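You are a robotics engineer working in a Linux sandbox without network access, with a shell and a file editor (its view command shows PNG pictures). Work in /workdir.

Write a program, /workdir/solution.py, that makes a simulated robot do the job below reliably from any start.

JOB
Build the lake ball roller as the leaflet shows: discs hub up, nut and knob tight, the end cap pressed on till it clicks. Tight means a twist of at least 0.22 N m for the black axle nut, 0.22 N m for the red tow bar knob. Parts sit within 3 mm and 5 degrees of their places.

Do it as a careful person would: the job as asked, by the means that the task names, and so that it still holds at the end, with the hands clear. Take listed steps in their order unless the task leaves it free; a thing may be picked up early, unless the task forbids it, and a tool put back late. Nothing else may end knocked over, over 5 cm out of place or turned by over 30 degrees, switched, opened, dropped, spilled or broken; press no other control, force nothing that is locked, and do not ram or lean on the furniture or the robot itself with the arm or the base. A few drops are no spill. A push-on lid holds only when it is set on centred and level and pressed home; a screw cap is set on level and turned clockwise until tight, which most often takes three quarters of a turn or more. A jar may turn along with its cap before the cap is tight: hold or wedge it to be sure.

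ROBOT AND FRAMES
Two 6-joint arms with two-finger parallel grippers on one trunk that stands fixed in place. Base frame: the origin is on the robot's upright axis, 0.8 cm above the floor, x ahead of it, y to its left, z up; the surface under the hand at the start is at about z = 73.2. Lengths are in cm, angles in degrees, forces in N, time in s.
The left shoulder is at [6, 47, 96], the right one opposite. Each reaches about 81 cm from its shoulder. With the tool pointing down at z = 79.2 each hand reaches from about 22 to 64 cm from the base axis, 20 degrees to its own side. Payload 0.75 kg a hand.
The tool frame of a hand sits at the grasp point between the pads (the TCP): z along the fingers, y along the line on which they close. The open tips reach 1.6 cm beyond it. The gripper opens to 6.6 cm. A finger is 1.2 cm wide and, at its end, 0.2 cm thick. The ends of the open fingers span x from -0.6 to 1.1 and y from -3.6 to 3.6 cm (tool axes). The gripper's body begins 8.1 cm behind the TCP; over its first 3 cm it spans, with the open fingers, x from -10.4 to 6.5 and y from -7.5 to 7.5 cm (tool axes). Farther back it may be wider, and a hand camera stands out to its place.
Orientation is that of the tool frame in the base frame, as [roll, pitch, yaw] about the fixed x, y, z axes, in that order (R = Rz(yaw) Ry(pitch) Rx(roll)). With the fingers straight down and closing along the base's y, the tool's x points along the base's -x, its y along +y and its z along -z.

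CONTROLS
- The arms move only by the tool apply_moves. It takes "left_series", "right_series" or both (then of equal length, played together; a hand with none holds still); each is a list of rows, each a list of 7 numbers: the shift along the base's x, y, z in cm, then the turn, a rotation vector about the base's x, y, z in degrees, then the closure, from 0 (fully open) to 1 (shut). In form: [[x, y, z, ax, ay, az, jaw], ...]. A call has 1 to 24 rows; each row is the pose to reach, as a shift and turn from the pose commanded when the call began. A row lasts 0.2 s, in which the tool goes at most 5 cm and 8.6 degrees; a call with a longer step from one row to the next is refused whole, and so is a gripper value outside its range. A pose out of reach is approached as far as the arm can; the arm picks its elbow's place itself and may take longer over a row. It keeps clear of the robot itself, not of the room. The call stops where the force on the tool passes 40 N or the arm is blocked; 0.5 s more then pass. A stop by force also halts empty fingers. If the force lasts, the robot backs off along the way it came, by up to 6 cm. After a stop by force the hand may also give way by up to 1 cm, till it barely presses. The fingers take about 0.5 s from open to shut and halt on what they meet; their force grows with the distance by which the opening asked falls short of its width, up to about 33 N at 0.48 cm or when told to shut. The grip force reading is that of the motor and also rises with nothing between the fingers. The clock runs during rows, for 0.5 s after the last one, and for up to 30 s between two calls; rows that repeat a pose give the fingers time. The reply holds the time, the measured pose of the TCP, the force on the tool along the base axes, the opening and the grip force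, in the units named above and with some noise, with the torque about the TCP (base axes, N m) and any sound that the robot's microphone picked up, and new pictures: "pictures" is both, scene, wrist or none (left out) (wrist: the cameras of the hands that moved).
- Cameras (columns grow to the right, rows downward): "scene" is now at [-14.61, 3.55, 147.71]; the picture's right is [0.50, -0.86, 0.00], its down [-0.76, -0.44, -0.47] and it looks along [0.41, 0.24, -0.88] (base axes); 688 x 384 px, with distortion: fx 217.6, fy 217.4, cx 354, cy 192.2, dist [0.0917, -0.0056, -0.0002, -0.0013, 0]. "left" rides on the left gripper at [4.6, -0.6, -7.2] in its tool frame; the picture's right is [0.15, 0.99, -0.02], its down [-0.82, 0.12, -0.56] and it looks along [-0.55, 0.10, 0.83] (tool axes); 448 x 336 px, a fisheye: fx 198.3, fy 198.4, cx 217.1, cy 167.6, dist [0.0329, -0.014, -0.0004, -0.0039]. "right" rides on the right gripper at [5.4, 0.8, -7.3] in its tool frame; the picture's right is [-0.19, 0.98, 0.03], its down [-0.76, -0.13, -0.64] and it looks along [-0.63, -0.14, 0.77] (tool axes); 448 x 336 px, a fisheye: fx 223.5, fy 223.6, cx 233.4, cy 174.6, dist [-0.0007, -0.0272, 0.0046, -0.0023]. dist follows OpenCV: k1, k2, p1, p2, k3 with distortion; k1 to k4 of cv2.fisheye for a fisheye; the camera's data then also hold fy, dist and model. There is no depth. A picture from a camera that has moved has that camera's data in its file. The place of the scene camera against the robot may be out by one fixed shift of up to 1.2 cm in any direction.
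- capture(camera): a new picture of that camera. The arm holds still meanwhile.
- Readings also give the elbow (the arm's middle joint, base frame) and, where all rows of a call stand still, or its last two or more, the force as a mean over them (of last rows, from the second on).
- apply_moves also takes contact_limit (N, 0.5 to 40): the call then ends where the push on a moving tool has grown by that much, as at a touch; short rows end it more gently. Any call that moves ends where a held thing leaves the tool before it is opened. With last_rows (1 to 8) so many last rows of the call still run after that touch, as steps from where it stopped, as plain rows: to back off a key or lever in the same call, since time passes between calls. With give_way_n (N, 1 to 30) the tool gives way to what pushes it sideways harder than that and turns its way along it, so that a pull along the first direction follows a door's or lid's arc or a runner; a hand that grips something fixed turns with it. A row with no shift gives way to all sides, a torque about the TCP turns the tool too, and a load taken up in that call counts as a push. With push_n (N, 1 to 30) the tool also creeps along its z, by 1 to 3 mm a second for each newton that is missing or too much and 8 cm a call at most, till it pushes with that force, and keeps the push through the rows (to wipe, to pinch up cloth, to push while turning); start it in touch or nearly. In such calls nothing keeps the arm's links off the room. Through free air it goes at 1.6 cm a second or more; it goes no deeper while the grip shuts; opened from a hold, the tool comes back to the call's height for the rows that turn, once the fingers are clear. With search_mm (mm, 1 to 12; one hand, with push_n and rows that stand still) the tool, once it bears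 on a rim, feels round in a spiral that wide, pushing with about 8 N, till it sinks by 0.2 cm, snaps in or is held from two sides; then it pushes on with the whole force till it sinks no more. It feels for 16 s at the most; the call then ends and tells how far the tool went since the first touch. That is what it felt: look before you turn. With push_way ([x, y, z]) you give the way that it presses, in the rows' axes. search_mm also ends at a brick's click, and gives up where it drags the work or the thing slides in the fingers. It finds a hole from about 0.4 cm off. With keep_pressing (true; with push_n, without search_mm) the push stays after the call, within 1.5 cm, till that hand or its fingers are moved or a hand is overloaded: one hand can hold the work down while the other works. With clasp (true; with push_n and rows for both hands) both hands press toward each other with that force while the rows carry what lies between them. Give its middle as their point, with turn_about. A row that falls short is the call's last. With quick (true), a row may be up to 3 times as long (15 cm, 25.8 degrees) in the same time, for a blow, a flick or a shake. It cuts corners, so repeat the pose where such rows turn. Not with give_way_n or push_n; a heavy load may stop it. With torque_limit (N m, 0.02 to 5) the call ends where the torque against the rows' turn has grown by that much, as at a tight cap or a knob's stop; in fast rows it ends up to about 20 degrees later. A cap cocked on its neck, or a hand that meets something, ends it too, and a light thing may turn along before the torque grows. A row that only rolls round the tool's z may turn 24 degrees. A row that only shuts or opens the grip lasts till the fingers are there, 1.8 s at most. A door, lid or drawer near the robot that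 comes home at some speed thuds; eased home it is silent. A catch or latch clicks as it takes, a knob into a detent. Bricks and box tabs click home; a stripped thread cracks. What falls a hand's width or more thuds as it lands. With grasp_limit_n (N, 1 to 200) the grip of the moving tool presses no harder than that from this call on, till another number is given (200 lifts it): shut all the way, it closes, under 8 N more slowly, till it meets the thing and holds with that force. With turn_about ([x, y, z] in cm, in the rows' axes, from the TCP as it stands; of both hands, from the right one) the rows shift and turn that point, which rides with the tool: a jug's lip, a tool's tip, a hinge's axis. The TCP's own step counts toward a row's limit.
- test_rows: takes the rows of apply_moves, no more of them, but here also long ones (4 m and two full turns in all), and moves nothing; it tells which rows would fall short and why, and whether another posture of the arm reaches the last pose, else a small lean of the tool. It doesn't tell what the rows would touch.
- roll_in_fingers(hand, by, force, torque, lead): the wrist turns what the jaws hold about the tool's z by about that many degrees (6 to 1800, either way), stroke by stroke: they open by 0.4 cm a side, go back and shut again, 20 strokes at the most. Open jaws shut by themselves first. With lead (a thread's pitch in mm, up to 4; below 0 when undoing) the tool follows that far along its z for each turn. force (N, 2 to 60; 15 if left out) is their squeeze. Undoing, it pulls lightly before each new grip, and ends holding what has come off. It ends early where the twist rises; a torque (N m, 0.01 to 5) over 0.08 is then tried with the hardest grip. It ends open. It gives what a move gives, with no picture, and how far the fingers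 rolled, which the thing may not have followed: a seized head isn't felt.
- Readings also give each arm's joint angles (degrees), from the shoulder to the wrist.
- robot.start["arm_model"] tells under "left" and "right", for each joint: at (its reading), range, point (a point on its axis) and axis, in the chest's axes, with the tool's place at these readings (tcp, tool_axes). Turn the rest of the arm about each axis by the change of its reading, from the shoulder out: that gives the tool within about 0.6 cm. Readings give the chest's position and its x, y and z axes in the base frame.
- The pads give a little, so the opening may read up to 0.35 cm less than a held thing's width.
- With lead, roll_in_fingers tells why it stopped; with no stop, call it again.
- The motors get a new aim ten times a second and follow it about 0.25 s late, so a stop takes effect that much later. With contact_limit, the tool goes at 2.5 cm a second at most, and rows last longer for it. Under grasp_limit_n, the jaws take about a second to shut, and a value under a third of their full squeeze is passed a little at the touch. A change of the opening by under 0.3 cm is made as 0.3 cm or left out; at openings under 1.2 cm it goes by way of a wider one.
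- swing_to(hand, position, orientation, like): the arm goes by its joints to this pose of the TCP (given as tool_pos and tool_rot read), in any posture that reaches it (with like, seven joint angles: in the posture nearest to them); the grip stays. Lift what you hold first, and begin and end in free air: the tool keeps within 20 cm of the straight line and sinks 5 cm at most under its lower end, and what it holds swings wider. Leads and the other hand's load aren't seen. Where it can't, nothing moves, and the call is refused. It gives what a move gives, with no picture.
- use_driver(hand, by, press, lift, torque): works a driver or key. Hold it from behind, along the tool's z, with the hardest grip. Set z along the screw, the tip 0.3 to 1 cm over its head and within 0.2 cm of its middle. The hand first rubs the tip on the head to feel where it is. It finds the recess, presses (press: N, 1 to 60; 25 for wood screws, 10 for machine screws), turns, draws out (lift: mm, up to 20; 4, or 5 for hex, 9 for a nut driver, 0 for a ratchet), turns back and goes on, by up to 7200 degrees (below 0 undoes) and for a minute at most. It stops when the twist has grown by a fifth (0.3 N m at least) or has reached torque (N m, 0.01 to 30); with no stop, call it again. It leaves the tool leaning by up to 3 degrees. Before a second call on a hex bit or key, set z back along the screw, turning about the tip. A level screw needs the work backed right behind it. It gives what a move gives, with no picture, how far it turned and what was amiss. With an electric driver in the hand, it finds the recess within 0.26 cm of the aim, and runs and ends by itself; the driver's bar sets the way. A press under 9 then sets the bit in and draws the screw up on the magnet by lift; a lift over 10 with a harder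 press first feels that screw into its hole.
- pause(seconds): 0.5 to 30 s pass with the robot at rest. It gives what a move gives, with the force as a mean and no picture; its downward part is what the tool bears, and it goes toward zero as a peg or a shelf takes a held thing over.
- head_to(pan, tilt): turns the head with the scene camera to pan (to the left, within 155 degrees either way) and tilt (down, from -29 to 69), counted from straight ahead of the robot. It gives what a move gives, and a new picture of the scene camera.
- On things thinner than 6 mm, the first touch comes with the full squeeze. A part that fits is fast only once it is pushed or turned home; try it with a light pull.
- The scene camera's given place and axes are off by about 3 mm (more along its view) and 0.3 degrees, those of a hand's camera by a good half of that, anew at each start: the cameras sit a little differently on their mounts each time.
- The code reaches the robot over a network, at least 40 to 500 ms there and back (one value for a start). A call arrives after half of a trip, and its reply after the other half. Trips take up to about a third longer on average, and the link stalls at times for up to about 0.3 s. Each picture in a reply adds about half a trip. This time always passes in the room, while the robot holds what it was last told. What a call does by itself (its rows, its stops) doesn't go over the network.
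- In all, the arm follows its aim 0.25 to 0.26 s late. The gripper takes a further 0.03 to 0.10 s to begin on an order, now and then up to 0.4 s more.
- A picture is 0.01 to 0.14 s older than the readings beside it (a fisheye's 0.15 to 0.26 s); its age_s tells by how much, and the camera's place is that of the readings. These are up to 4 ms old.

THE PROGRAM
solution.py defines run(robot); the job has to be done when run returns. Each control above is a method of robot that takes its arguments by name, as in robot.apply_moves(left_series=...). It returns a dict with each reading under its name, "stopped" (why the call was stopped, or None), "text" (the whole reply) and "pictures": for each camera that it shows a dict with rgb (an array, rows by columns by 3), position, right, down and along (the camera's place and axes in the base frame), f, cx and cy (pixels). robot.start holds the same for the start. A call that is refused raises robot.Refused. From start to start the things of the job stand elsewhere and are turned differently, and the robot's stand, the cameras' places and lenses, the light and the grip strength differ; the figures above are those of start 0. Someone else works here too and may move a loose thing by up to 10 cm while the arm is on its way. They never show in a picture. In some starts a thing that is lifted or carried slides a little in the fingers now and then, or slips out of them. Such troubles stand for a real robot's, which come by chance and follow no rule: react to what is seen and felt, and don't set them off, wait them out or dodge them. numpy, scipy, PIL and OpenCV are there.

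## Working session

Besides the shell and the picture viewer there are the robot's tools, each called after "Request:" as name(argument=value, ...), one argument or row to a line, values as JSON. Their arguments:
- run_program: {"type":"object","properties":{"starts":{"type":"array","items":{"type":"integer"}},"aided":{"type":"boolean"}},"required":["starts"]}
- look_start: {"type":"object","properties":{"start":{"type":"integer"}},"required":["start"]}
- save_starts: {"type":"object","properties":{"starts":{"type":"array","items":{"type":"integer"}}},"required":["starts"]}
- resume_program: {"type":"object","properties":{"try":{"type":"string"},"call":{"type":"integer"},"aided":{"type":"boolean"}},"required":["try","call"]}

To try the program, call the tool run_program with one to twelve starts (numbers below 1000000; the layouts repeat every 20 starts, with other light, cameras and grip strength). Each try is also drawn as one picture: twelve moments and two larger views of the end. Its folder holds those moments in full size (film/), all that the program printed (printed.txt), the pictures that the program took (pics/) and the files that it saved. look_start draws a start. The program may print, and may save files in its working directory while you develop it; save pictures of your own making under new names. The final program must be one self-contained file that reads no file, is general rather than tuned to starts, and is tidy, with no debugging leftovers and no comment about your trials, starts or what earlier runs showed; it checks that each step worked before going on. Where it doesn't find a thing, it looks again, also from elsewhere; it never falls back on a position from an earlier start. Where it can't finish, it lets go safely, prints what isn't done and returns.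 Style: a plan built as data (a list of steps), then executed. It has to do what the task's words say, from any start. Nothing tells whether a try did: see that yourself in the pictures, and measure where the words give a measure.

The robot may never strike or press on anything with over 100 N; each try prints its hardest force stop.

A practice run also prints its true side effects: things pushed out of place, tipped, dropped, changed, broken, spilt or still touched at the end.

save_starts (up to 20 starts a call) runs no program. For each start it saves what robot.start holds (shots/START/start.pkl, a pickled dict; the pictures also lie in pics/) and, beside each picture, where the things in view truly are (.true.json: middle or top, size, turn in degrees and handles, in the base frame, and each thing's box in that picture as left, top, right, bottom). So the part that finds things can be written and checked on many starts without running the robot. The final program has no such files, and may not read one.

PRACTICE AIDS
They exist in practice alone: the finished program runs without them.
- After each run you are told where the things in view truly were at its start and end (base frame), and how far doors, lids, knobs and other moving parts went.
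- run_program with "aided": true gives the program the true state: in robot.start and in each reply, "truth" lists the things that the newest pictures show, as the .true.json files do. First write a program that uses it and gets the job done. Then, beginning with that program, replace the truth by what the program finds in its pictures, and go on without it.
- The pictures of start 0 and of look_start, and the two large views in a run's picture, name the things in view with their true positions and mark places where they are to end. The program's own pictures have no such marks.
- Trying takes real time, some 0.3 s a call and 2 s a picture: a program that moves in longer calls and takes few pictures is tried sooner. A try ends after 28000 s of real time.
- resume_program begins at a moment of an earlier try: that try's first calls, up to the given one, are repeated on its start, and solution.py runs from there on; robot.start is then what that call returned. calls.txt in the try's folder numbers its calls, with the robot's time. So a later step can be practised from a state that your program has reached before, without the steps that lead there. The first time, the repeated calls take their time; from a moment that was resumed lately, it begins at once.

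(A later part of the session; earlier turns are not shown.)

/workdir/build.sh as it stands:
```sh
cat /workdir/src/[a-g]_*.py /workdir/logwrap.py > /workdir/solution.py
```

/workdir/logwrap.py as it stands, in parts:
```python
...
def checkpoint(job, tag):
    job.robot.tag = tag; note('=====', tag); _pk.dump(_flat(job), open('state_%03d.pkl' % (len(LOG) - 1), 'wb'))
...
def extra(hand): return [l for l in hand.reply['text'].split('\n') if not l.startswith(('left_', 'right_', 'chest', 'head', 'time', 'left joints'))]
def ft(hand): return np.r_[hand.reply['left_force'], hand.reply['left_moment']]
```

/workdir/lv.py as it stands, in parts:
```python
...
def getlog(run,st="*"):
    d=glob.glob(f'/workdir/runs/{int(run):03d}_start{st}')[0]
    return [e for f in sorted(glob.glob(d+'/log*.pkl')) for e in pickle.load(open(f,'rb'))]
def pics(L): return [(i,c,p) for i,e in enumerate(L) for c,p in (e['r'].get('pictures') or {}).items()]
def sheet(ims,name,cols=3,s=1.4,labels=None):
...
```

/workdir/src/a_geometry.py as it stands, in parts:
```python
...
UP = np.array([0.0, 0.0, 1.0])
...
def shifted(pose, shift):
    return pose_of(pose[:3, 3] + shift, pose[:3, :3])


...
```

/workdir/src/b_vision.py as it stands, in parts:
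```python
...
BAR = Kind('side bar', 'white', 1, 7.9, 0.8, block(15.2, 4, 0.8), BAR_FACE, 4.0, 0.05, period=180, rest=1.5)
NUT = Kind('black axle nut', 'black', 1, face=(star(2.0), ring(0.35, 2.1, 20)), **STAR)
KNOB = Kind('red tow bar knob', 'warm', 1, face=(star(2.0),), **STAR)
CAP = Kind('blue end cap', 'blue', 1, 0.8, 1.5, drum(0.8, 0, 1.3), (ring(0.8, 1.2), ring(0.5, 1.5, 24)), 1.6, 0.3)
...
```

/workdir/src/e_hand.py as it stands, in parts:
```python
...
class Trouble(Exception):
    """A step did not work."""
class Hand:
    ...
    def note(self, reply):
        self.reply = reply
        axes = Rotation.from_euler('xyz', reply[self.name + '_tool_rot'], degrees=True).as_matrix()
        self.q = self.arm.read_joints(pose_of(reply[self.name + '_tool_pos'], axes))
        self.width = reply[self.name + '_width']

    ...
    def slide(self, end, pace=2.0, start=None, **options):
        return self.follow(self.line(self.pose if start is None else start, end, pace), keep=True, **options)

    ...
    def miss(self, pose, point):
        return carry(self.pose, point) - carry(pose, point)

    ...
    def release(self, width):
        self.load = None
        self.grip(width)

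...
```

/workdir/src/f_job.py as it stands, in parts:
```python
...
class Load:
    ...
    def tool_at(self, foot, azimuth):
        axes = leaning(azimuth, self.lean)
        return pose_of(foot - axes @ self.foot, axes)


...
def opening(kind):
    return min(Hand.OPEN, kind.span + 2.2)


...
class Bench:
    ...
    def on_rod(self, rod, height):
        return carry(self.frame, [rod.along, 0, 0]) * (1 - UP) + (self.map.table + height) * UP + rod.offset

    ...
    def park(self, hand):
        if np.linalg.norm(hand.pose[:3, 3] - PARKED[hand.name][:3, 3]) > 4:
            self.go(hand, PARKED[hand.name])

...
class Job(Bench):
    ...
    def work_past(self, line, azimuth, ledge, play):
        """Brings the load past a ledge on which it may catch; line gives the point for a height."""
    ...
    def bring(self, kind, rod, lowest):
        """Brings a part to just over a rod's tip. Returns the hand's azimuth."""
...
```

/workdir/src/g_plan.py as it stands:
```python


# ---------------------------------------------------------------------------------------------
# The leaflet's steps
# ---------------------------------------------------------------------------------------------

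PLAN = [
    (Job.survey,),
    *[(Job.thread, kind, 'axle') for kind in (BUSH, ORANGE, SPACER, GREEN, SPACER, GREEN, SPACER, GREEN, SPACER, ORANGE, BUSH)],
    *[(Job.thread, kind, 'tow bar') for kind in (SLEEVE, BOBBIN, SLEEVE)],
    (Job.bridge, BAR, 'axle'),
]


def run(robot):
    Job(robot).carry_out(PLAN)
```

```bash
cd /workdir && sed -n 1,290p src/f_job.py
```

```text
# ---------------------------------------------------------------------------------------------
# The bench: looking round, picking up and putting down
# ---------------------------------------------------------------------------------------------

SHOULDER = 22.5                 # height at which the rods narrow to their threaded tips
THREAD, PITCH = 0.75, 0.125      # way of a nut from the start of its thread to its seat, and in one turn
LEAN = 35                       # at this lean the hand's camera looks down along a held part
PARKED = {'left': pose_of([18, 62, 112], leaning(220, 0)), 'right': pose_of([20, -52, 112], leaning(180, 0))}
OUTLOOKS = {                    # x, y, azimuth and lean of the survey's pictures
    'right': [(42, -26, 180, 0), (36, -8, 100, 25), (42, -30, 0, 30), (38, -18, -50, 20)],
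    'left': [(42, 58, 180, 0), (42, 14, 180, 0), (34, 2, -100, 20), (42, 28, -55, 30), (44, 50, -30, 30),
             (40, 64, 60, 30), (42, 36, 30, 30), (38, 14, 0, 25)],
}
ROBOT = [post((-10, 0), 0, 84.0, 0, 57, 140), post((-10, 0), 0, 92, 0, 48, 130)]


@dataclass(eq=False)
class Rod:
    name: str
    along: float                # its place on the frame
    top: float
    level: float = 0.8          # height of what is stacked on it
    stack: list = field(default_factory=list)
    offset: np.ndarray = field(default_factory=lambda: np.zeros(3))


@dataclass
class Load:
    """A part in the fingers."""
    kind: Kind
    pose: np.ndarray            # in the tool's frame
    width: float                # of the fingers on it

    @classmethod
    def usual(cls, kind, lean=LEAN):
        return cls(kind, np.linalg.inv(grasp_pose(kind, np.zeros(3), 0, lean)), kind.span)

    @classmethod
    def between_pads(cls, kind, pose, width):
        """The pads set a part's axis square to the line on which they close."""
        return cls(kind, turned(pose, np.cross(pose[:3, 2], pose[:3, 2] * [1, 0, 1]) / DEG, carry(pose, kind.height * UP)), width)

    @property
    def foot(self):
        return self.pose[:3, 3]

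    @property
    def lean(self):
        """The tool's lean at which the part is upright."""
        return np.arctan2(self.pose[0, 2], -self.pose[2, 2]) / DEG

    @property
    def points(self):
        body = self.kind.body
        outline = lattice((-7.6, 7.6), (-2, 2), (0, 0.8)) if self.kind is BAR else body[::1 + len(body) // 40]
        return carry(self.pose, outline)

    def tool_at(self, foot, azimuth):
        axes = leaning(azimuth, self.lean)
        return pose_of(foot - axes @ self.foot, axes)


def grasp_pose(kind, foot, azimuth, lean):
    """Tool pose at which the part's axis runs through the lowest corner of the pads."""
    axes = leaning(azimuth, lean)
    forward = np.interp(lean, [0, 25], [-0.55, 0.15])
    return pose_of(foot + kind.grip * UP + forward * rot_z(azimuth)[:, 0] - axes @ FINGER_TIP, axes)


def opening(kind):
    return min(Hand.OPEN, kind.span + 2.2)


def strain(q):
    """A cost for postures near the joints' ends, a stretched elbow or a straight wrist."""
    return float(np.sum(np.maximum(0, [20, 12, 28, 20, 24, 15] - np.minimum(q - Arm.LOW, Arm.HIGH - q)) * [1, 1, 2, 1, 2, 1]))


def blocks(kind, place, foot, yaw):
    if kind is BAR:
        return [post(place, 0, foot + kind.height, yaw, 15.2, 4)]
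    if kind in (ORANGE, GREEN):
        return [post(place, kind.radius, foot + 0.4), post(place, kind.span / 2, foot + kind.height)]
    return [post(place, kind.radius, foot + kind.height)]


class Bench:
    def __init__(self, robot):
        self.robot = robot
        self.left, self.right = Hand(robot, 'left'), Hand(robot, 'right')
        self.map = Map([self.left.arm, self.right.arm])
        self.rods = {'axle': Rod('axle', 2.88, 26.6), 'tow bar': Rod('tow bar', 2.88 - ROD_SPAN, 24.8)}
        self.frame, self.fixtures, self.done = None, [], 0

    def on_rod(self, rod, height):
        return carry(self.frame, [rod.along, 0, 0]) * (1 - UP) + (self.map.table + height) * UP + rod.offset

    def loose(self, kind):
        """The things of a kind that are still to be fitted."""
        used = sum(part is kind for rod in self.rods.values() for part, _ in rod.stack)
        used += sum(hand.load is not None and hand.load.kind is kind for hand in (self.left, self.right))
        return self.map.present(kind)[:max(kind.count - used, 0)]

    def work_posts(self, skip=None):
        """The frame and what is on it. Of the rod to be skipped, only the wide and the low parts."""
        table, yaw = self.map.table, heading(self.frame[:, 0])
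        posts = [post(self.frame[:, 3], 0, table + 2, yaw, 27, 3)]
        for rod in self.rods.values():
            if rod is not skip:
                posts.append(post(self.on_rod(rod, 0), 0.5, table + rod.top))
            for kind, level in rod.stack:
                place = self.on_rod(rod, 0) - (kind is BAR) * self.frame[:3, 0] * ROD_SPAN / 2
                if rod is not skip or level < rod.level - 3 or kind.radius > 5:
                    posts += blocks(kind, place, table + level, yaw)
        return posts

    def posts(self, skip=None):
        if self.frame is None:
            return ROBOT + [post((60, 20), 0, self.map.table + 28, 0, 44, 110)]
        posts = ROBOT + self.fixtures + self.work_posts(skip)
        for kind in KINDS[:-1]:
            loose = self.loose(kind)
            for thing in self.map.present(kind):
                if thing is not skip and (thing in loose or thing.credit > 0.8):
                    posts += blocks(kind, thing.place, self.map.table + thing.rest, thing.yaw)
        return posts

    def go(self, hand, pose, **options):
        goal, load = hand.arm.joints(pose, -3), hand.load
        if goal is None:
            raise Trouble(f'the {hand.name} arm cannot reach')
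        width, points = (load.width, load.points) if load else (hand.OPEN, ())
        hand.travel(goal, Space(hand.arm, self.posts(), self.map.table, width, points), **options)

    def park(self, hand):
        if np.linalg.norm(hand.pose[:3, 3] - PARKED[hand.name][:3, 3]) > 4:
            self.go(hand, PARKED[hand.name])

    def take_in(self, view):
        self.map.add(view, [] if self.frame is None else self.work_posts()[1:])
        return view

    def look(self, hand, pose):
        self.go(hand, pose, hold=2, picture=True)
        return self.take_in(hand.view())

    def look_round(self, enough=lambda: False):
        """Pictures from the head and from both hands, all over the table or until there are enough."""
        for hand in (self.left, self.right):
            self.park(hand)
        scene = self.take_in(View(self.robot.head_to(pan=18, tilt=52)['pictures']['scene']))
        for hand in (self.right, self.left):
            for x, y, azimuth, lean in OUTLOOKS[hand.name]:
                if not enough():
                    self.look(hand, pose_of([x, y, 110], leaning(azimuth, lean)))
            self.park(self.right)
        return scene

    def survey(self):
        scene = self.look_round()
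        if self.map.frame() is None:
            raise Trouble('the frame is not found')
        self.frame = self.map.frame()
        self.fixtures = self.backdrop(scene) + self.stands()
        note('fixtures', np.array(self.fixtures)[:, [0, 1, 4, 5]])

    def backdrop(self, scene):
        """The leaflet and the walls: wide, light areas that hide the table's wood behind the frame."""
        xs, ys = np.arange(self.frame[0, 3] + 9, 110), self.frame[1, 3] + np.arange(-16, 104)
        pixels = scene.project(np.stack(np.meshgrid(xs, ys, [self.map.table]), -1)[:, :, 0])
        hidden = scene.sample(~scene.wood & ~scene.colours['black'][-1], pixels) > 0.5
        hidden = cv2.morphologyEx(cv2.morphologyEx(hidden.astype('u1'), cv2.MORPH_CLOSE, np.ones((3, 3))), cv2.MORPH_OPEN, np.ones((15, 15)))
        return [post((xs[band.any(0).argmax()] + 20, y + 3.5), 0, self.map.table + 29, 0, 40, 8)
                for y, band in zip(ys[::8], np.split(hidden, len(ys) // 8)) if band.any()]

    def stands(self):
        """The wooden stands, which stay when their parts have gone."""
        sleeves, table = [t.place for t in self.loose(SLEEVE)], self.map.table
        posts = [post(t.place, 0, table + BAR.rest - 0.6, t.yaw, 12, 8) for t in self.loose(BAR)]
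        if len(sleeves) == 2:
            middle, way = np.mean(sleeves, 0), sleeves[1] - sleeves[0]
            posts += [post(middle, 0, table + 1, heading(way), 12, 7), post(middle, 0.6, table + 4.5, heading(way), 6, 3)]
        return posts

    def grasps(self, hand, kind, pose, skip=None, leans=(LEAN, 28, 40, 43.5, 20)):
        """Ways to take a part at this pose as (cost, azimuth, lean), the best first."""
        space = Space(hand.arm, self.posts(skip), self.map.table, opening(kind))
        azimuths = heading(pose[:, 0]) + np.arange(0, 360, kind.period) if kind.period else np.arange(0, 360, 12)
        options = []
        for lean in leans:
            for azimuth in azimuths:
                tool = grasp_pose(kind, pose[:3, 3], azimuth, lean)
                postures = [hand.arm.joints(shifted(tool, rise * UP)) for rise in (6, 0)]
                if any(q is None for q in postures):
                    continue
                room = min(space.clearance(q, True) for q in (*postures, np.mean(postures, 0)))
                if room > 0.4:
                    cost = 6 * abs(lean - LEAN) + 60 / min(room, 3) + max(map(strain, postures)) + 0.2 * effort(postures[0], hand.q)
                    options.append((cost, azimuth, lean))
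            if options and min(options)[0] < 70:
                break
        return sorted(options)

    def inspect(self, view, kind, pose, reach):
        """Exact pose of a part that stands near this one, from its top face; None if it is not there."""
        turns = (-20, -10, 0, 10, 20, 30) if kind.period == 60 else (0,)
        pose = view.seek_face(kind.face, pose, reach, turns=turns)
        pose, support = view.fit_face(kind.face, pose, 0.1, 10 * bool(kind.period))
        note('inspect', kind.name, pose[:3, 3], support)
        return pose if support > 0.55 else None

    def pick(self, hand, thing):
        """Takes a thing from the table, if it is still to be had there."""
        kind = thing.kind
        hand.jaw = 1 - opening(kind) / hand.OPEN
        for _ in range(3):
            planned = self.map.pose(thing)
            options = self.grasps(hand, kind, planned, thing)
            if not options:
                return
            _, azimuth, lean = options[0]
            note('pick', hand.name, kind.name, thing.place, np.array(options[0]))
            view = self.look(hand, shifted(grasp_pose(kind, planned[:3, 3], azimuth, lean), 6 * UP))
            seen = self.inspect(view, kind, self.map.pose(thing), 1.0) if thing.there else None
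            if seen is None:
                thing.there = False
                return
            twist = wrap(heading(seen[:, 0]) - azimuth, kind.period) if kind.period else 0
            thing.yaw = heading(seen[:, 0])
            if abs(twist) < 15:
                break
        foot = np.r_[seen[:2, 3], self.map.table + thing.rest]
        tool = grasp_pose(kind, foot, azimuth + twist, lean)
        hand.slide(tool)
        miss = hand.miss(tool, FINGER_TIP)
        note('down', miss)
        if np.linalg.norm(miss) < 0.8:
            if np.hypot(*miss[:2]) > 0.25 or abs(miss[2]) > 0.2:
                hand.settle(tool, FINGER_TIP, 0.15, 3)
            hand.grip(0, picture=True)
            note('grip', hand.width)
        thing.there = False
        taken = self.inspect(self.view(hand), kind, pose_of(foot, seen[:3, :3]), 0.9)
        if taken is None or not -0.5 < hand.width - kind.span < 0.3:
            hand.grip(opening(kind))
            hand.slide(shifted(hand.pose, 6 * UP), hold=2, picture=True)
            self.take_in(hand.view())
            return
        hand.load = Load.between_pads(kind, np.linalg.inv(hand.pose) @ taken, hand.width)
        hand.slide(shifted(hand.pose, 6 * UP))

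    def view(self, hand):
        view = hand.view()
        view.sort_colours(self.map.table)
        return view

    def regard(self, hand):
        """Measures anew how the part sits in the fingers."""
        view, load = self.view(hand), hand.load
        face = load.kind.face
        pose = view.seek_face(face, hand.pose @ load.pose, 0.6, rises=(0, -0.5))
        pose, support = view.fit_face(face, pose, 0.5, 3 * bool(load.kind.period))
        pose = np.linalg.inv(hand.pose) @ pose
        note('regard', (np.linalg.inv(load.pose) @ pose)[:3, 3], support, hand.width - load.width)
        if load.kind is SLEEVE:
            ahead = np.cross([0, 1, 0], load.pose[:3, 2])
            shift, lever = (pose - load.pose)[:3, 3] @ ahead, SLEEVE.height - SLEEVE.grip - 0.6
            pose = turned(pose, [0, np.arctan(shift / lever) / DEG * (abs(shift) > 0.06), 0], carry(pose, SLEEVE.height * UP))
        load.pose = pose
        return view

    def free_spots(self, kind):
        """Clear places on the table that both hands reach, the best first."""
        posts = [p[:-1] + [1e3] for p in self.posts()]
        spots = np.array([[x, y, self.map.table] for x in np.arange(23, 56, 1.5) for y in np.arange(-20, 20, 1.5)])
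        room = distances(spots, posts) - kind.radius
        reach = np.max([np.hypot(*(spots - hand.arm.shoulder)[:, :2].T) for hand in (self.left, self.right)], 0)
        for i in np.argsort(np.maximum(reach, 58) - 3 * np.minimum(room, 5))[:30]:
            if room[i] > 1.2 and self.grasps(self.left, kind, pose_of(spots[i])):
                yield spots[i]

    def put_down(self, hand):
        """Sets the load down where the left hand reaches it."""
        load = hand.load
        for spot in self.free_spots(load.kind):
            options = self.grasps(hand, load.kind, pose_of(spot), leans=[load.lean])
            if options:
                break
        else:
```

```bash
cd /workdir && sed -n 290,540p src/f_job.py
```

```text
        else:
            raise Trouble(f'there is no room for the {load.kind.name}')
        self.go(hand, load.tool_at(spot + 5 * UP, options[0][1]), picture=True)
        self.regard(hand)
        hand.slide(load.tool_at(spot - 0.1 * UP, options[0][1]), 1.5, learn=False)
        placed = hand.pose @ load.pose
        note('put', spot, placed[:3, 3], rot_vector(placed[:3, :3] @ rot_z(-heading(placed[:, 0]))))
        hand.release(opening(load.kind))
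        self.map.things.append(Thing(load.kind, placed[:2, 3], heading(placed[:, 0]), 0.0, credit=3))
        hand.slide(shifted(hand.pose, 6 * UP))

    def fetch(self, kind):
        """Gets a part of this kind into the left hand; the right one passes on what lies too far off."""
        axle = self.on_rod(self.rods['axle'], 0)
        for _ in range(6):
            if self.left.load:
                return self.left.load
            things = sorted(self.loose(kind), key=lambda t: gap(t.place, axle))
            if not things:
                self.look_round(lambda: self.loose(kind))
                continue
            ways = [(options[0][0] + 90 * (hand is self.right) + 40 * i, hand.name, i)
                    for i, thing in enumerate(things) for hand in (self.left, self.right)
                    for options in [self.grasps(hand, kind, self.map.pose(thing), thing)] if options]
            if not ways:
                raise Trouble(f'the {kind.name} is out of reach')
            _, name, i = min(ways)
            if name == 'left':
                self.pick(self.left, things[i])
            else:
                self.park(self.left)
                self.pick(self.right, things[i])
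                if self.right.load:
                    self.put_down(self.right)
                self.park(self.right)
        raise Trouble(f'no {kind.name} is found')


# ---------------------------------------------------------------------------------------------
# Fitting the parts
# ---------------------------------------------------------------------------------------------

SEARCH = np.vstack([np.zeros((2, 3)), ring(1.2, 0, 6)[[0, 2, 4, 1, 3, 5]], ring(2.3, 0, 9)])


class Job(Bench):
    def approach(self, load, rod, foot, lowest, azimuths=range(0, 360, 10)):
        """The azimuth at which the load goes from this point down to a height with the most ease."""
        hand, options = self.left, []
        space = Space(hand.arm, self.posts(rod), self.map.table, opening(load.kind))
        for azimuth in azimuths:
            tool = load.tool_at(foot, azimuth)
            postures = [hand.arm.joints(shifted(tool, rise * UP), 3) for rise in (2.5, 0, self.map.table + lowest - foot[2])]
            if all(q is not None for q in postures):
                room = min(space.clearance(q) for q in postures)
                bias = abs(wrap(azimuth - heading(foot - hand.arm.shoulder) - 30))
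                options.append((60 / np.clip(room, 0.01, 3) + max(map(strain, postures)) + 0.2 * bias, azimuth, room))
        if not options:
            raise Trouble(f'the {rod.name} is out of reach')
        note('approach', np.array(min(options)))
        return min(options)[1]

    def sight_tip(self, view, rod, reach):
        """Corrects the place of a rod by a picture of its tip."""
        guess, face = pose_of(self.on_rod(rod, rod.top)), (ring(0.3, 0),)
        pose, support = view.fit_face(face, view.seek_face(face, guess, reach), 0.02)
        note('tip', rod.name, pose[:3, 3] - guess[:3, 3], support)
        if support > 0.7:
            rod.offset = rod.offset + (pose[:3, 3] - guess[:3, 3]) * (1 - UP)
        return support > 0.7

    def sight(self, pose, rods):
        self.go(self.left, pose, hold=2, picture=True)
        view = self.view(self.left)
        return [self.sight_tip(view, rod, 0.5) for rod in rods]

    def work_past(self, line, azimuth, ledge, play):
        """Brings the load past a ledge on which it may catch; line gives the point for a height."""
        hand, load = self.left, self.left.load
        for attempt, aside in enumerate(SEARCH * play):
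            above, below = (load.tool_at(line(ledge + rise) + aside, azimuth) for rise in (0.35, -0.6))
            if attempt or np.hypot(*hand.miss(above, load.foot)[:2]) > 0.5 * play:
                hand.settle(above, load.foot, 0.45 * play)
            hand.sink(below, 0.4)
            miss = hand.miss(below, load.foot)
            note('past', ledge, miss, np.array(hand.reply['left_force']))
            if miss[2] < 0.32:
                return
            hand.slide(above, 0.5, learn=False, picture=True)
            self.regard(hand)
        raise Trouble(f'the {load.kind.name} does not go on')

    def thread(self, kind, rod):
        rod = self.rods[rod]
        hand = self.left
        over = self.on_rod(rod, rod.top + 2.5)
        lowest = max(rod.level, rod.top - 7.5 - kind.grip)
        if not rod.stack and not hand.load:
            usual = Load.usual(kind)
            self.sight(usual.tool_at(over - kind.grip * UP, self.approach(usual, rod, over, lowest)), [rod])
        load = self.fetch(kind)
        azimuth = self.approach(load, rod, over, lowest)
        self.go(hand, load.tool_at(over, azimuth), picture=True)
        self.regard(hand)

        def line(height):
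            return self.on_rod(rod, height)

        hand.slide(load.tool_at(line(rod.top + 0.5), azimuth), 0.8)
        self.work_past(line, azimuth, rod.top, 0.3)
        hand.sink(load.tool_at(line(SHOULDER + 0.5), azimuth), 0.6, picture=True)
        view = self.regard(hand)
        if SHOULDER + 0.5 + kind.height < rod.top:
            self.sight_tip(view, rod, 0.3)
        self.work_past(line, azimuth, SHOULDER, 0.14)
        hand.sink(load.tool_at(line(lowest), azimuth), 1.0)
        hand.release(opening(kind))
        rod.stack.append((kind, rod.level))
        rod.level += kind.height
        clear = load.tool_at(line(rod.top + 2 - kind.grip), azimuth)
        hand.slide(clear, hold=2, picture=True)
        self.sight_tip(self.view(hand), rod, 0.3)
        self.go(hand, shifted(clear, 2 * UP - 9 * rot_z(azimuth)[:, 0]), hold=2, picture=True)

    def bridge(self, kind, rod):
        rod = self.rods[rod]
        hand, tow = self.left, self.rods['tow bar']

        def line(height):
            return (self.on_rod(rod, height) + self.on_rod(tow, height)) / 2

        def across():
            return heading(self.on_rod(rod, 0) - self.on_rod(tow, 0))

        over, usual = line(rod.top + 2.5), Load.usual(kind)
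        azimuth = self.approach(usual, rod, over, rod.level, across() + np.array([0, 180]))
        if not hand.load:
            hand.jaw = 0
            self.sight(usual.tool_at(over, azimuth), [rod, tow])
        load = self.fetch(kind)
        self.go(hand, load.tool_at(over, azimuth), picture=True)
        self.regard(hand)
        azimuth += wrap(across() - heading((load.tool_at(over, azimuth) @ load.pose)[:, 0]), 180)
        hand.slide(load.tool_at(line(rod.top + 0.5), azimuth), 0.8, picture=True)
        for ledge in (rod.top, tow.top):
            self.work_past(line, azimuth, ledge, 0.13)
            hand.view()
        hand.sink(load.tool_at(line(SHOULDER - 0.1), azimuth), 0.6, picture=True)
        note('bar down', hand.miss(load.tool_at(line(rod.level), azimuth), load.foot))
        hand.release(opening(kind))
        rod.stack.append((kind, SHOULDER))
        rod.level = tow.level = SHOULDER + kind.height
        hand.slide(load.tool_at(over, azimuth), hold=2, picture=True)

    def bring(self, kind, rod, lowest):
        """Brings a part to just over a rod's tip. Returns the hand's azimuth."""
        hand, over = self.left, self.on_rod(rod, rod.top + 2.5)
        if not hand.load:
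            usual = Load.usual(kind)
            self.sight(usual.tool_at(over - (kind.grip + 1) * UP, self.approach(usual, rod, over, lowest)), [rod])
        load = self.fetch(kind)
        azimuth = self.approach(load, rod, over, lowest)
        self.go(hand, load.tool_at(over, azimuth), picture=True)
        self.regard(hand)
        hand.slide(load.tool_at(self.on_rod(rod, rod.top + 0.5), azimuth), 0.8)
        return azimuth

    def set_on(self, kind, rod):
        """Sets a nut or knob on its thread."""
        hand, rod = self.left, self.rods[rod]
        azimuth, load = self.bring(kind, rod, rod.level + THREAD), hand.load
        self.work_past(lambda height: self.on_rod(rod, height), azimuth, rod.top, 0.1)
        seat = load.tool_at(self.on_rod(rod, rod.level + THREAD - 0.3), azimuth)
        hand.sink(seat, 0.4, picture=True)
        note('on thread', hand.miss(seat, load.foot), tr(hand, kind.name), ft(hand))
        rod.flats, rod.pad = hand.azimuth, np.array([0.3, load.foot[1], 1.0])
        hand.release(opening(kind))
        rod.stack.append((kind, rod.level + THREAD))
        hand.slide(shifted(seat, (rod.top - rod.level) * UP), hold=2, picture=True)
        self.inspect(self.view(hand), kind, pose_of(self.on_rod(rod, rod.level + THREAD), rot_z(rod.flats)), 0.5)
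        note('left on', tr(hand, kind.name))

    def stroke(self, rod, pose_at):
        """The easiest way to turn a nut, as the lean and the azimuths from which and to which the hand turns."""
        arm, options = self.left.arm, []
        space = Space(arm, self.posts(rod), self.map.table, 4.8)
        for lean in (-8, -15, -22, -29, -36, -43):
            costs = []
            for azimuth in rod.flats + np.arange(0, 360, 20):
                postures = [arm.joints(shifted(pose_at(azimuth, lean), rise * UP)) for rise in (0, 4)]
                if any(q is None for q in postures) or abs(postures[0][5]) > 150:
                    costs.append(np.inf)
                else:
                    q = postures[0]
                    costs.append(strain(q) + 2 * max(0, 72 - q[2]) + 10 / np.clip(space.clearance(q), 0.01, 1))
            options += [(np.roll(costs, -first)[:1 + sweep // 20].max() - lean + 6000 / sweep, lean, 20 * first + sweep, 20 * first)
                        for first in range(0, 18, 3) for sweep in (60, 120, 180)]
        cost, lean, start, end = min(options)
        note('stroke', np.array(min(options)))
        if np.isinf(cost):
            raise Trouble(f'the hand cannot turn at the {rod.name}')
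        return lean, rod.flats + start, rod.flats + end

    def tighten(self, kind, rod):
        """Turns a nut or knob down, stroke by stroke, until it has resisted well beyond the twist asked for."""
        hand, rod = self.left, self.rods[rod]
        turns, firm = 0.0, 0

        def pose_at(azimuth, lean):
            middle = self.on_rod(rod, rod.level + max(THREAD - PITCH * turns, 0) + 1.5)
            return pose_of(middle, leaning(azimuth, lean)) @ pose_of(-rod.pad)

        def arc(a, b, step):
            return [hand.arm.joints(pose_at(azimuth, lean), -5) for azimuth in np.linspace(a, b, 2 + int(abs(a - b) / step))[1:]]

        lean, start, end = self.stroke(rod, pose_at)
        hand.jaw = 1 - 4.8 / hand.OPEN
        self.go(hand, shifted(pose_at(start, lean), 4 * UP))
        hand.slide(pose_at(start, lean), 1.0)
        while firm < 4 and turns < 2 * THREAD / PITCH:
            hand.grip(0)
            azimuth, wary = start, firm > 0
            while firm < 4 and azimuth > end + 2:
                target = max(azimuth - 5, end) if wary else end
                stopped = hand.follow(arc(azimuth, target, 6), learn=False, hold=2, **({} if wary else {'torque_limit': 0.3}))
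                azimuth = target + wrap(hand.azimuth - target) if stopped else target
                if not stopped:
                    firm = (firm + 1 + (hand.twist > 0.55)) * (hand.twist > 0.3)
                wary = bool(stopped) or firm > 0
                note('turn', turns, hand.width, azimuth - start, hand.twist, firm, ft(hand), hand.miss(pose_at(azimuth, lean), rod.pad))
            turns += (start - azimuth) / 360
            hand.grip(4.8, picture=True)
            note('stroke end', tr(hand, kind.name))
            if firm < 4:
                hand.follow(arc(azimuth, start, 8))
        hand.slide(shifted(hand.pose, 4 * UP))
        rod.stack[-1] = kind, rod.level
        rod.level += kind.height

    def carry_out(self, plan):
        for action, *arguments in plan[self.done:]:
            checkpoint(self, f'{action.__name__} {arguments and arguments[0].name}')
            action(self, *arguments)
            self.done += 1
        checkpoint(self, 'end')
```

```bash
cd /workdir && ls; ls runs; ls runs/019_start0 | head -30; cat dev.py lv.py; ls start0/pics
```

```text
build.sh
calib0.py
calib1.py
col.pkl
dev.py
exp.py
explib.py
explib2.py
geo.py
kin.py
lagfit.py
logwrap.py
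lv.py
mkres.py
mont.py
nt.sh
pics
pnp.py
runs
shots
solution.py
src
start0
t1.py
t_col.py
t_face.py
t_fp.py
t_map.py
t_rod.py
t_shape.py
view
002_start1
003_start0
004_start0
005_start0
006_start0
006_start13
006_start18
006_start2
007_start0
008_start20
008_start21
008_start22
008_start23
008_start24
008_start25
008_start26
008_start27
008_start28
008_start29
009_start0
009_start7
010_start0
010_start4
010_start7
011_start7
012_start0
012_start12
012_start4
012_start7
013_start0
014_start0
015_start0
016_start0
017_start0
018_start0
019_start0
calls.txt
film
film.png
log00.pkl
log01.pkl
log02.pkl
notes.txt
pics
printed.txt
solution.py
state_044.pkl
state_197.pkl
state_217.pkl
state_299.pkl
state_314.pkl
import glob,pickle,sys,time,re,json
for f in sorted(glob.glob('/workdir/src/[a-g]_*.py')): exec(compile(open(f).read(),f,'exec'))
from lv import getlog,pics,reading,sheet
np.set_printoptions(precision=2,suppress=True,linewidth=220)
def mkarms(): return {'left':Arm('left',[6,47,96]),'right':Arm('right',[6,-47,96])}
def rpose(r,h): return pose_of(r[h+'_tool_pos'],Rotation.from_euler('xyz',r[h+'_tool_rot'],degrees=True).as_matrix())
def mkview(L,i,c,arms):
    p=L[i]['r']['pictures'][c]
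    if c=='scene': return View(p)
    return View(p,arms[c],arms[c].read_joints(rpose(reading(L,i),c)))
def truth(run,s,which='start'):
    T={}
    for c in ('scene','left','right'):
        for t in json.load(open(f'/workdir/shots/{s%20}/pics/000_{c}.true.json'))['things']: T[tuple(t['centre'])]=t
    return list(T.values())
def draw(v,items,s=2,box=None):
    im=cv2.resize(v.rgb,None,fx=s,fy=s,interpolation=cv2.INTER_CUBIC)
    for pts,col in items:
        for u in v.project(pts): cv2.circle(im,tuple(np.int32((u+.5)*s-.5)),0 if s<3 else 1,col,-1)
    return im
def survey(run,s):
    L=getlog(run,s); arms=mkarms(); M=Map(list(arms.values()))
    for i,c,p in pics(L):
        if i==0 or L[i]['tag']=='shape': continue
        v=mkview(L,i,c,arms); v.shown=M.add(v); v.i=i
    return M,arms,L
def note(*a): print(*[np.round(x,2) if isinstance(x,(np.ndarray,float)) else x for x in a])
_src=open('/workdir/logwrap.py').read(); exec(_src[_src.index('def restore'):])
class Fake:
    def __init__(s,start): s.start=start
def fakejob(run,s,call):
    L=getlog(run,s); d=pickle.load(open(f'/workdir/runs/{run:03d}_start{s}/state_{call:03d}.pkl','rb'))
    return restore(Fake(L[0]['r']),d),L
import pickle,glob,cv2,numpy as np,sys
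def getlog(run,st="*"):
    d=glob.glob(f'/workdir/runs/{int(run):03d}_start{st}')[0]
    return [e for f in sorted(glob.glob(d+'/log*.pkl')) for e in pickle.load(open(f,'rb'))]
def pics(L): return [(i,c,p) for i,e in enumerate(L) for c,p in (e['r'].get('pictures') or {}).items()]
def sheet(ims,name,cols=3,s=1.4,labels=None):
    H=max(i.shape[0] for i in ims);W=max(i.shape[1] for i in ims);o=[]
    for k,i in enumerate(ims):
        z=np.zeros((H,W,3),np.uint8); z[:i.shape[0],:i.shape[1]]=i
        z=cv2.resize(z,None,fx=s,fy=s,interpolation=cv2.INTER_CUBIC)
        if labels is not None: cv2.putText(z,str(labels[k]),(4,16),0,0.55,(255,0,255),2)
        o.append(z)
    while len(o)%cols: o.append(o[0]*0)
    cv2.imwrite(f'/workdir/view/{name}.png',np.vstack([np.hstack(o[i:i+cols]) for i in range(0,len(o),cols)])[:,:,::-1])
def reading(L,i):
    while 'left_tool_pos' not in L[i]['r']: i-=1
    return L[i]['r']
000_left.json
000_left.png
000_right.json
000_right.png
000_scene.json
000_scene.png
```

View /workdir/start0/pics/000_scene.png

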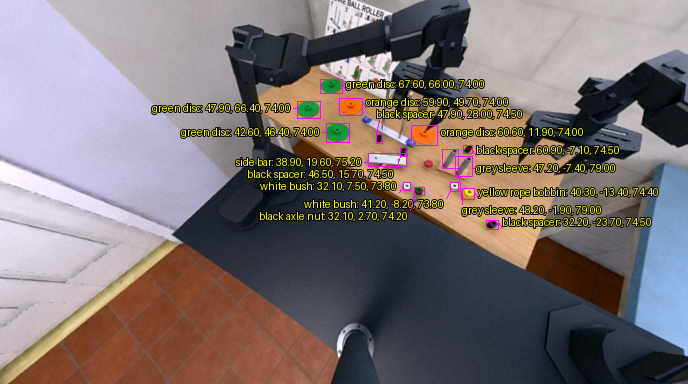

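```bash
cd /workdir && cat exp.py; tail -40 runs/019_start0/notes.txt | cut -c1-200
```

```text
def after(job):
    hand = job.left
    for r in job.rods.values(): r.level = 23.3
    job.rods['tow bar'].top = 24.8
    for kind, rod in ((KNOB, 'tow bar'), (NUT, 'axle')):
        job.set_on(kind, rod)
        checkpoint(job, 'set')
        job.tighten(kind, rod)
        checkpoint(job, 'tight')
    rod = job.rods['axle']
    az = job.bring(CAP, rod, rod.level); load = hand.load
    above = load.tool_at(job.on_rod(rod, rod.top + 0.35), az)
    hand.settle(above, load.foot, 0.05, 5)
    job.az = az
    checkpoint(job, 'cap')
    for h in np.arange(rod.top, 23.5, -0.25):
        p = load.tool_at(job.on_rod(rod, h), az)
        hand.slide(p, 0.4, start=shifted(p, 0.25 * UP), learn=False, picture=True)
        m = hand.miss(p, load.foot)
        note('sink', h, m, ft(hand), hand.width, tr(hand, 'cap'), extra(hand))
        if hand.reply['left_force'][2] > 32 or 'click' in hand.reply['text']: break
    hand.release(opening(CAP))
    hand.slide(shifted(above, 2 * UP), hold=2, picture=True)
283 turn 5.00 2.95 -180.00 0.08 0 [-13.6    3.1    0.5   -0.08  -0.72   0.13] [ 0.14  0.04 -0.07]
284 stroke end ([54.5, 29.6, 97.6], 10.0, 0, '')
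289 turn 5.50 2.95 -180.00 0.17 0 [-14.8    3.     0.9   -0.08  -0.75   0.22] [ 0.12 -0.05 -0.03]
290 stroke end ([54.5, 29.6, 97.5], -170.0, 0, '')
294 STOP stopped in row 3 (left hand): the torque grew by the amount asked; the commanded pose is now the measured one
294 turn 6.00 2.95 -5.71 -0.29 0 [-10.1    4.4   -4.4    0.09  -0.21  -0.3 ] [-0.02 -0.04 -0.02]
295 turn 6.00 2.95 -10.71 0.37 1 [13.8  -7.5  -0.2   0.06  0.16  0.38] [ 0.01 -0.04 -0.  ]
296 turn 6.00 2.95 -15.71 0.53 2 [13.4  -6.6  -0.4   0.08  0.    0.53] [ 0.02 -0.03 -0.  ]
297 turn 6.00 2.95 -20.71 0.58 4 [16.   -8.5  -0.6   0.28  0.34  0.61] [ 0.   -0.03  0.01]
298 stroke end ([54.5, 29.6, 97.5], 173.0, 0, '')
299 ===== tight
299 approach [21.45 10.    2.8 ]
301 tip axle [ 0.12 -0.15  0.  ] 0.64
301 pick left blue end cap [28.04  2.37] [ 52. 216.  35.]
303 inspect blue end cap [28.03  2.35 73.  ] 1.00
304 down [-0.39  0.34 -0.05]
305 settle 0 [0.06 0.12 0.76] [-0.15 -1.38  1.05  0.07 -0.17  1.74]
306 settle 1 [-0.02  0.04  0.18] [ 0.02 -0.59  0.76  0.2  -0.61  1.27]
307 grip 1.50
307 inspect blue end cap [28.17  2.2  73.02] 1.00
308 approach [20.57 10.    2.92]
310 regard [ 0.01 -0.01  0.01] 0.88 0.00
312 settle 0 [-0.29  0.18  0.24] [ 0.16  0.24 -1.25  0.32  2.61 -0.01]
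313 settle 1 [0.11 0.07 0.1 ] [ 0.11  1.14 -2.23  0.18  2.82  0.17]
314 settle 2 [-0.03 -0.   -0.02] [ 0.16  0.94 -1.76  0.4   2.47 -0.07]
314 ===== cap
315 sink 26.60 [ 0.05 -0.03 -0.16] [ 9.5  -5.7   0.9   0.06  0.23  0.1 ] 1.50 ([54.5, 29.6, 100.2], 149.0, 1, '') []
316 sink 26.35 [ 0.01 -0.05  0.11] [ 9.4  -4.1  -2.1   0.   -0.13 -0.04] 1.50 ([54.4, 29.6, 100.3], 149.0, 0, '') []
317 sink 26.10 [ 0.03 -0.01 -0.23] [-1.1   0.1   5.2  -0.05  0.03 -0.01] 1.50 ([54.4, 29.6, 99.7], 149.0, 0, '') []
318 sink 25.85 [0.03 0.01 0.03] [12.   -6.3   2.5   0.12  0.12  0.07] 1.50 ([54.4, 29.7, 99.7], 148.0, 0, '') []
319 sink 25.60 [ 0.04 -0.01  0.25] [-1.   -0.2   6.9   0.08  0.16  0.13] 1.50 ([54.4, 29.6, 99.7], 149.0, 0, '') []
320 sink 25.35 [ 0.14 -0.04  0.47] [ 1.2  -3.   14.5   0.14  0.18  0.06] 1.50 ([54.5, 29.6, 99.7], 148.0, 1, '') []
321 sink 25.10 [ 0.11 -0.04  0.64] [ 1.3  -3.   18.6   0.1   0.18  0.1 ] 1.50 ([54.5, 29.6, 99.6], 148.0, 0, '') ['heard: snap']
322 sink 24.85 [ 0.13 -0.04  0.86] [ 1.1  -3.8  24.1   0.21  0.02  0.02] 1.50 ([54.5, 29.6, 99.6], 149.0, 0, '') []
323 sink 24.60 [ 0.16 -0.05  0.68] [ 3.8  -3.8  28.4   0.24  0.09  0.1 ] 1.50 ([54.5, 29.6, 99.6], 149.0, 0, '') []
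324 sink 24.35 [ 0.03 -0.03  0.85] [12.7  -6.6  18.7  -0.15 -0.66 -0.27] 1.50 ([54.5, 29.6, 99.6], 149.0, 1, '') []
325 sink 24.10 [ 0.04 -0.05  1.08] [14.2  -9.4  30.3   0.14  0.02  0.03] 1.50 ([54.5, 29.6, 99.6], 149.0, 1, '') []
326 STOP stopped in row 3 (left hand): the force on the tool passed its limit at 40 N (the readings are from after the stop); the commanded pose is now the measured one
326 sink 23.85 [ 0.08 -0.08  1.35] [-2.9   0.3   4.6   0.08  0.1   0.07] 1.50 ([54.5, 29.6, 99.6], 149.0, 1, '') ['stops so far: 1, the hardest at 40 N', 'stopped in row 3 (left hand): the force on th
327 sink 23.60 [ 0.11 -0.08  1.57] [-5.2  -1.   14.8   0.32  0.23  0.19] 1.50 ([54.5, 29.6, 99.6], 148.0, 0, '') ['stops so far: 1, the hardest at 40 N']
```

```bash
cd /workdir && OMP_NUM_THREADS=1 python3 -c "
from dev import *
L=getlog(19,0)
P=pics(L); print([(i,L[i]['tag']) for i,c,p in P])
sel=[P[0],P[3],P[-6],P[-5],P[-4],P[-3],P[-2],P[-1]]
sel=[p for p in P if p[0] in (P[0][0],)]+[p for p in P if 197<p[0]<203][:1]+[p for p in P if p[0]>298]
sheet([p['rgb'] for i,c,p in sel],'a',3,1.2,[i for i,c,p in sel])
print(L[-3]['r']['text'])
"
```

```text
[(0, ''), (3, ''), (6, ''), (7, ''), (11, ''), (15, ''), (22, ''), (28, ''), (32, ''), (36, ''), (42, ''), (44, ''), (50, 'set'), (54, 'set'), (58, 'set'), (62, 'set'), (66, 'set'), (70, 'set'), (74, 'set'), (78, 'set'), (82, 'set'), (86, 'set'), (90, 'set'), (94, 'set'), (98, 'set'), (102, 'set'), (106, 'set'), (110, 'set'), (114, 'set'), (118, 'set'), (122, 'set'), (126, 'set'), (130, 'set'), (134, 'set'), (138, 'set'), (142, 'set'), (146, 'set'), (150, 'set'), (154, 'set'), (158, 'set'), (162, 'set'), (166, 'set'), (170, 'set'), (174, 'set'), (178, 'set'), (182, 'set'), (186, 'set'), (190, 'set'), (196, 'set'), (199, 'tight'), (201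, 'tight'), (203, 'tight'), (206, 'tight'), (209, 'tight'), (215, 'tight'), (217, 'tight'), (224, 'set'), (230, 'set'), (236, 'set'), (242, 'set'), (248, 'set'), (254, 'set'), (260, 'set'), (266, 'set'), (272, 'set'), (278, 'set'), (284, 'set'), (290, 'set'), (298, 'set'), (301, 'tight'), (303, 'tight'), (307, 'tight'), (310, 'tight'), (315, 'cap'), (316, 'cap'), (317, 'cap'), (318, 'cap'), (319, 'cap'), (320, 'cap'), (321, 'cap'), (322, 'cap'), (323, 'cap'), (324, 'cap'), (325, 'cap'), (326, 'cap'), (327, 'cap'), (329, 'cap')]
time: 1856.5
left_tool_pos: [53.64, 29.37, 100.03]
left_tool_rot: [176.6, -36.2, 11.7]
left_force: [-5.2, -1.0, 14.8]
left_moment: [0.32, 0.23, 0.19]
left_width: 1.5
left_grip_force: 32.6
left_joint angles: [27.8, 11.2, 0.0, 94.7, -27.3, 46.1, -127.4]
left_elbow: [16.29, 41.61, 124.3]
right_tool_pos: [19.91, -51.22, 111.98]
right_tool_rot: [176.2, 1.7, -179.3]
right_force: [0.8, -1.4, 1.0]
right_moment: [0.08, 0.11, 0.07]
right_width: 4.58
right_grip_force: 0.1
right_joint angles: [-22.5, -38.9, 0.0, 111.8, 4.3, 107.0, -22.1]
right_elbow: [-7.1, -41.6, 123.1]
left joints allow a turn about the tool's z of: [40.0, -300.0]
chest position: [-0.05, -0.0, 96.0]
chest axes: [[1.0, 0.0, 0.0006], [0.0, 1.0, 0.0], [-0.0006, 0.0, 1.0]]
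head pan, tilt: [18.1, 52.1]
stops so far: 1, the hardest at 40 N
```

```bash
cd /workdir && python3 - <<'E'
import re
p='src/f_job.py'; s=open(p).read()
s=s.replace("""    offset: np.ndarray = field(default_factory=lambda: np.zeros(3))
""","""    offset: np.ndarray = field(default_factory=lambda: np.zeros(3))
    flats: float = 0.0          # azimuth at which the fingers take its nut
    pad: np.ndarray = None      # point of the tool that is then on its axis
""")
s=s[:s.index("    def carry_out")]+'''    def press(self, kind, rod):
        """Presses a cap onto a rod's tip until it is heard to take."""
        hand, rod = self.left, self.rods[rod]
        azimuth, load = self.bring(kind, rod, rod.level), hand.load
        self.work_past(lambda height: self.on_rod(rod, height), azimuth, rod.top, 0.1)
        for depth in np.arange(1.0, 2.4, 0.2):
            pose = load.tool_at(self.on_rod(rod, rod.top - depth), azimuth)
            stopped = hand.slide(pose, 0.4, shifted(pose, 0.2 * UP), learn=False)
            note('press', depth, hand.miss(pose, load.foot), ft(hand), extra(hand))
            if hand.clicked or stopped or hand.reply['left_force'][2] > 33:
                break
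        clicked = hand.clicked
        hand.release(opening(kind))
        rod.stack.append((kind, rod.top - 0.85))
        hand.slide(shifted(pose, 6 * UP), hold=2, picture=True)
        if not clicked:
            raise Trouble('no click')

    def finish(self):
        self.park(self.left)

    def carry_out(self, plan):
        for action, *arguments in plan[self.done:]:
            checkpoint(self, f'{action.__name__} {arguments and arguments[0].name}')
            for attempt in range(3):
                try:
                    action(self, *arguments)
                    break
                except Trouble as trouble:
                    note('TROUBLE', trouble)
                    print(action.__name__, arguments and arguments[0].name, trouble)
            else:
                return
            self.done += 1
        checkpoint(self, 'end')
'''
open(p,'w').write(s)
p='src/e_hand.py'; s=open(p).read()
s=s.replace("""    @property
    def lag(self):""","""    @property
    def clicked(self):
        return any(sound in line for line in self.reply['text'].splitlines() if 'heard' in line for sound in ('click', 'snap'))

    @property
    def lag(self):""")
open(p,'w').write(s)
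p='src/g_plan.py'; s=open(p).read()
s=s.replace("""    (Job.bridge, BAR, 'axle'),
""","""    (Job.bridge, BAR, 'axle'),
    (Job.set_on, KNOB, 'tow bar'),
    (Job.tighten, KNOB, 'tow bar'),
    (Job.set_on, NUT, 'axle'),
    (Job.tighten, NUT, 'axle'),
    (Job.press, CAP, 'axle'),
    (Job.finish,),
""")
open(p,'w').write(s)
E
sh build.sh; python3 -c "
import pickle
L=pickle.load(open('runs/019_start0/log02.pkl','rb'))
for e in L:
    if 'heard' in e['r']['text']: print({k:v for k,v in e['r'].items() if k not in ('pictures','text','truth')})
"; rm -rf runs/0{02,03,04,05,07,09,10,11}_*; df -h /workdir | tail -1
```

```text
{'stopped': None, 'time': 1847.9, 'left_tool_pos': [53.68, 29.41, 100.6], 'left_tool_rot': [176.7, -35.5, 12.4], 'left_force': [1.3, -3.0, 18.6], 'left_moment': [0.1, 0.18, 0.1], 'left_width': 1.5, 'left_grip_force': 32.6, 'left_joint angles': [27.7, 11.3, 0.0, 93.1, -26.3, 48.1, -128.0], 'left_elbow': [16.39, 41.49, 124.19], 'right_tool_pos': [19.91, -51.22, 111.98], 'right_tool_rot': [176.2, 1.7, -179.3], 'right_force': [0.2, -1.8, 1.6], 'right_moment': [0.08, 0.09, -0.02], 'right_width': 4.58, 'right_grip_force': 0.1, 'right_joint angles': [-22.5, -38.9, 0.0, 111.8, 4.3, 107.0, -22.1], 'right_elbow': [-7.1, -41.6, 123.1], "left joints allow a turn about the tool's z of": [40.0, -300.0], 'chest position': [-0.03, -0.01, 96.0], 'chest axes': [[1.0, 0.0, 0.0004], [0.0, 1.0, 0.0002], [-0.0004, -0.0002, 1.0]], 'head pan, tilt': [18.1, 52.1], 'heard': 'snap'}
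/dev/vda        252G  2.0G   80G   3% /
```

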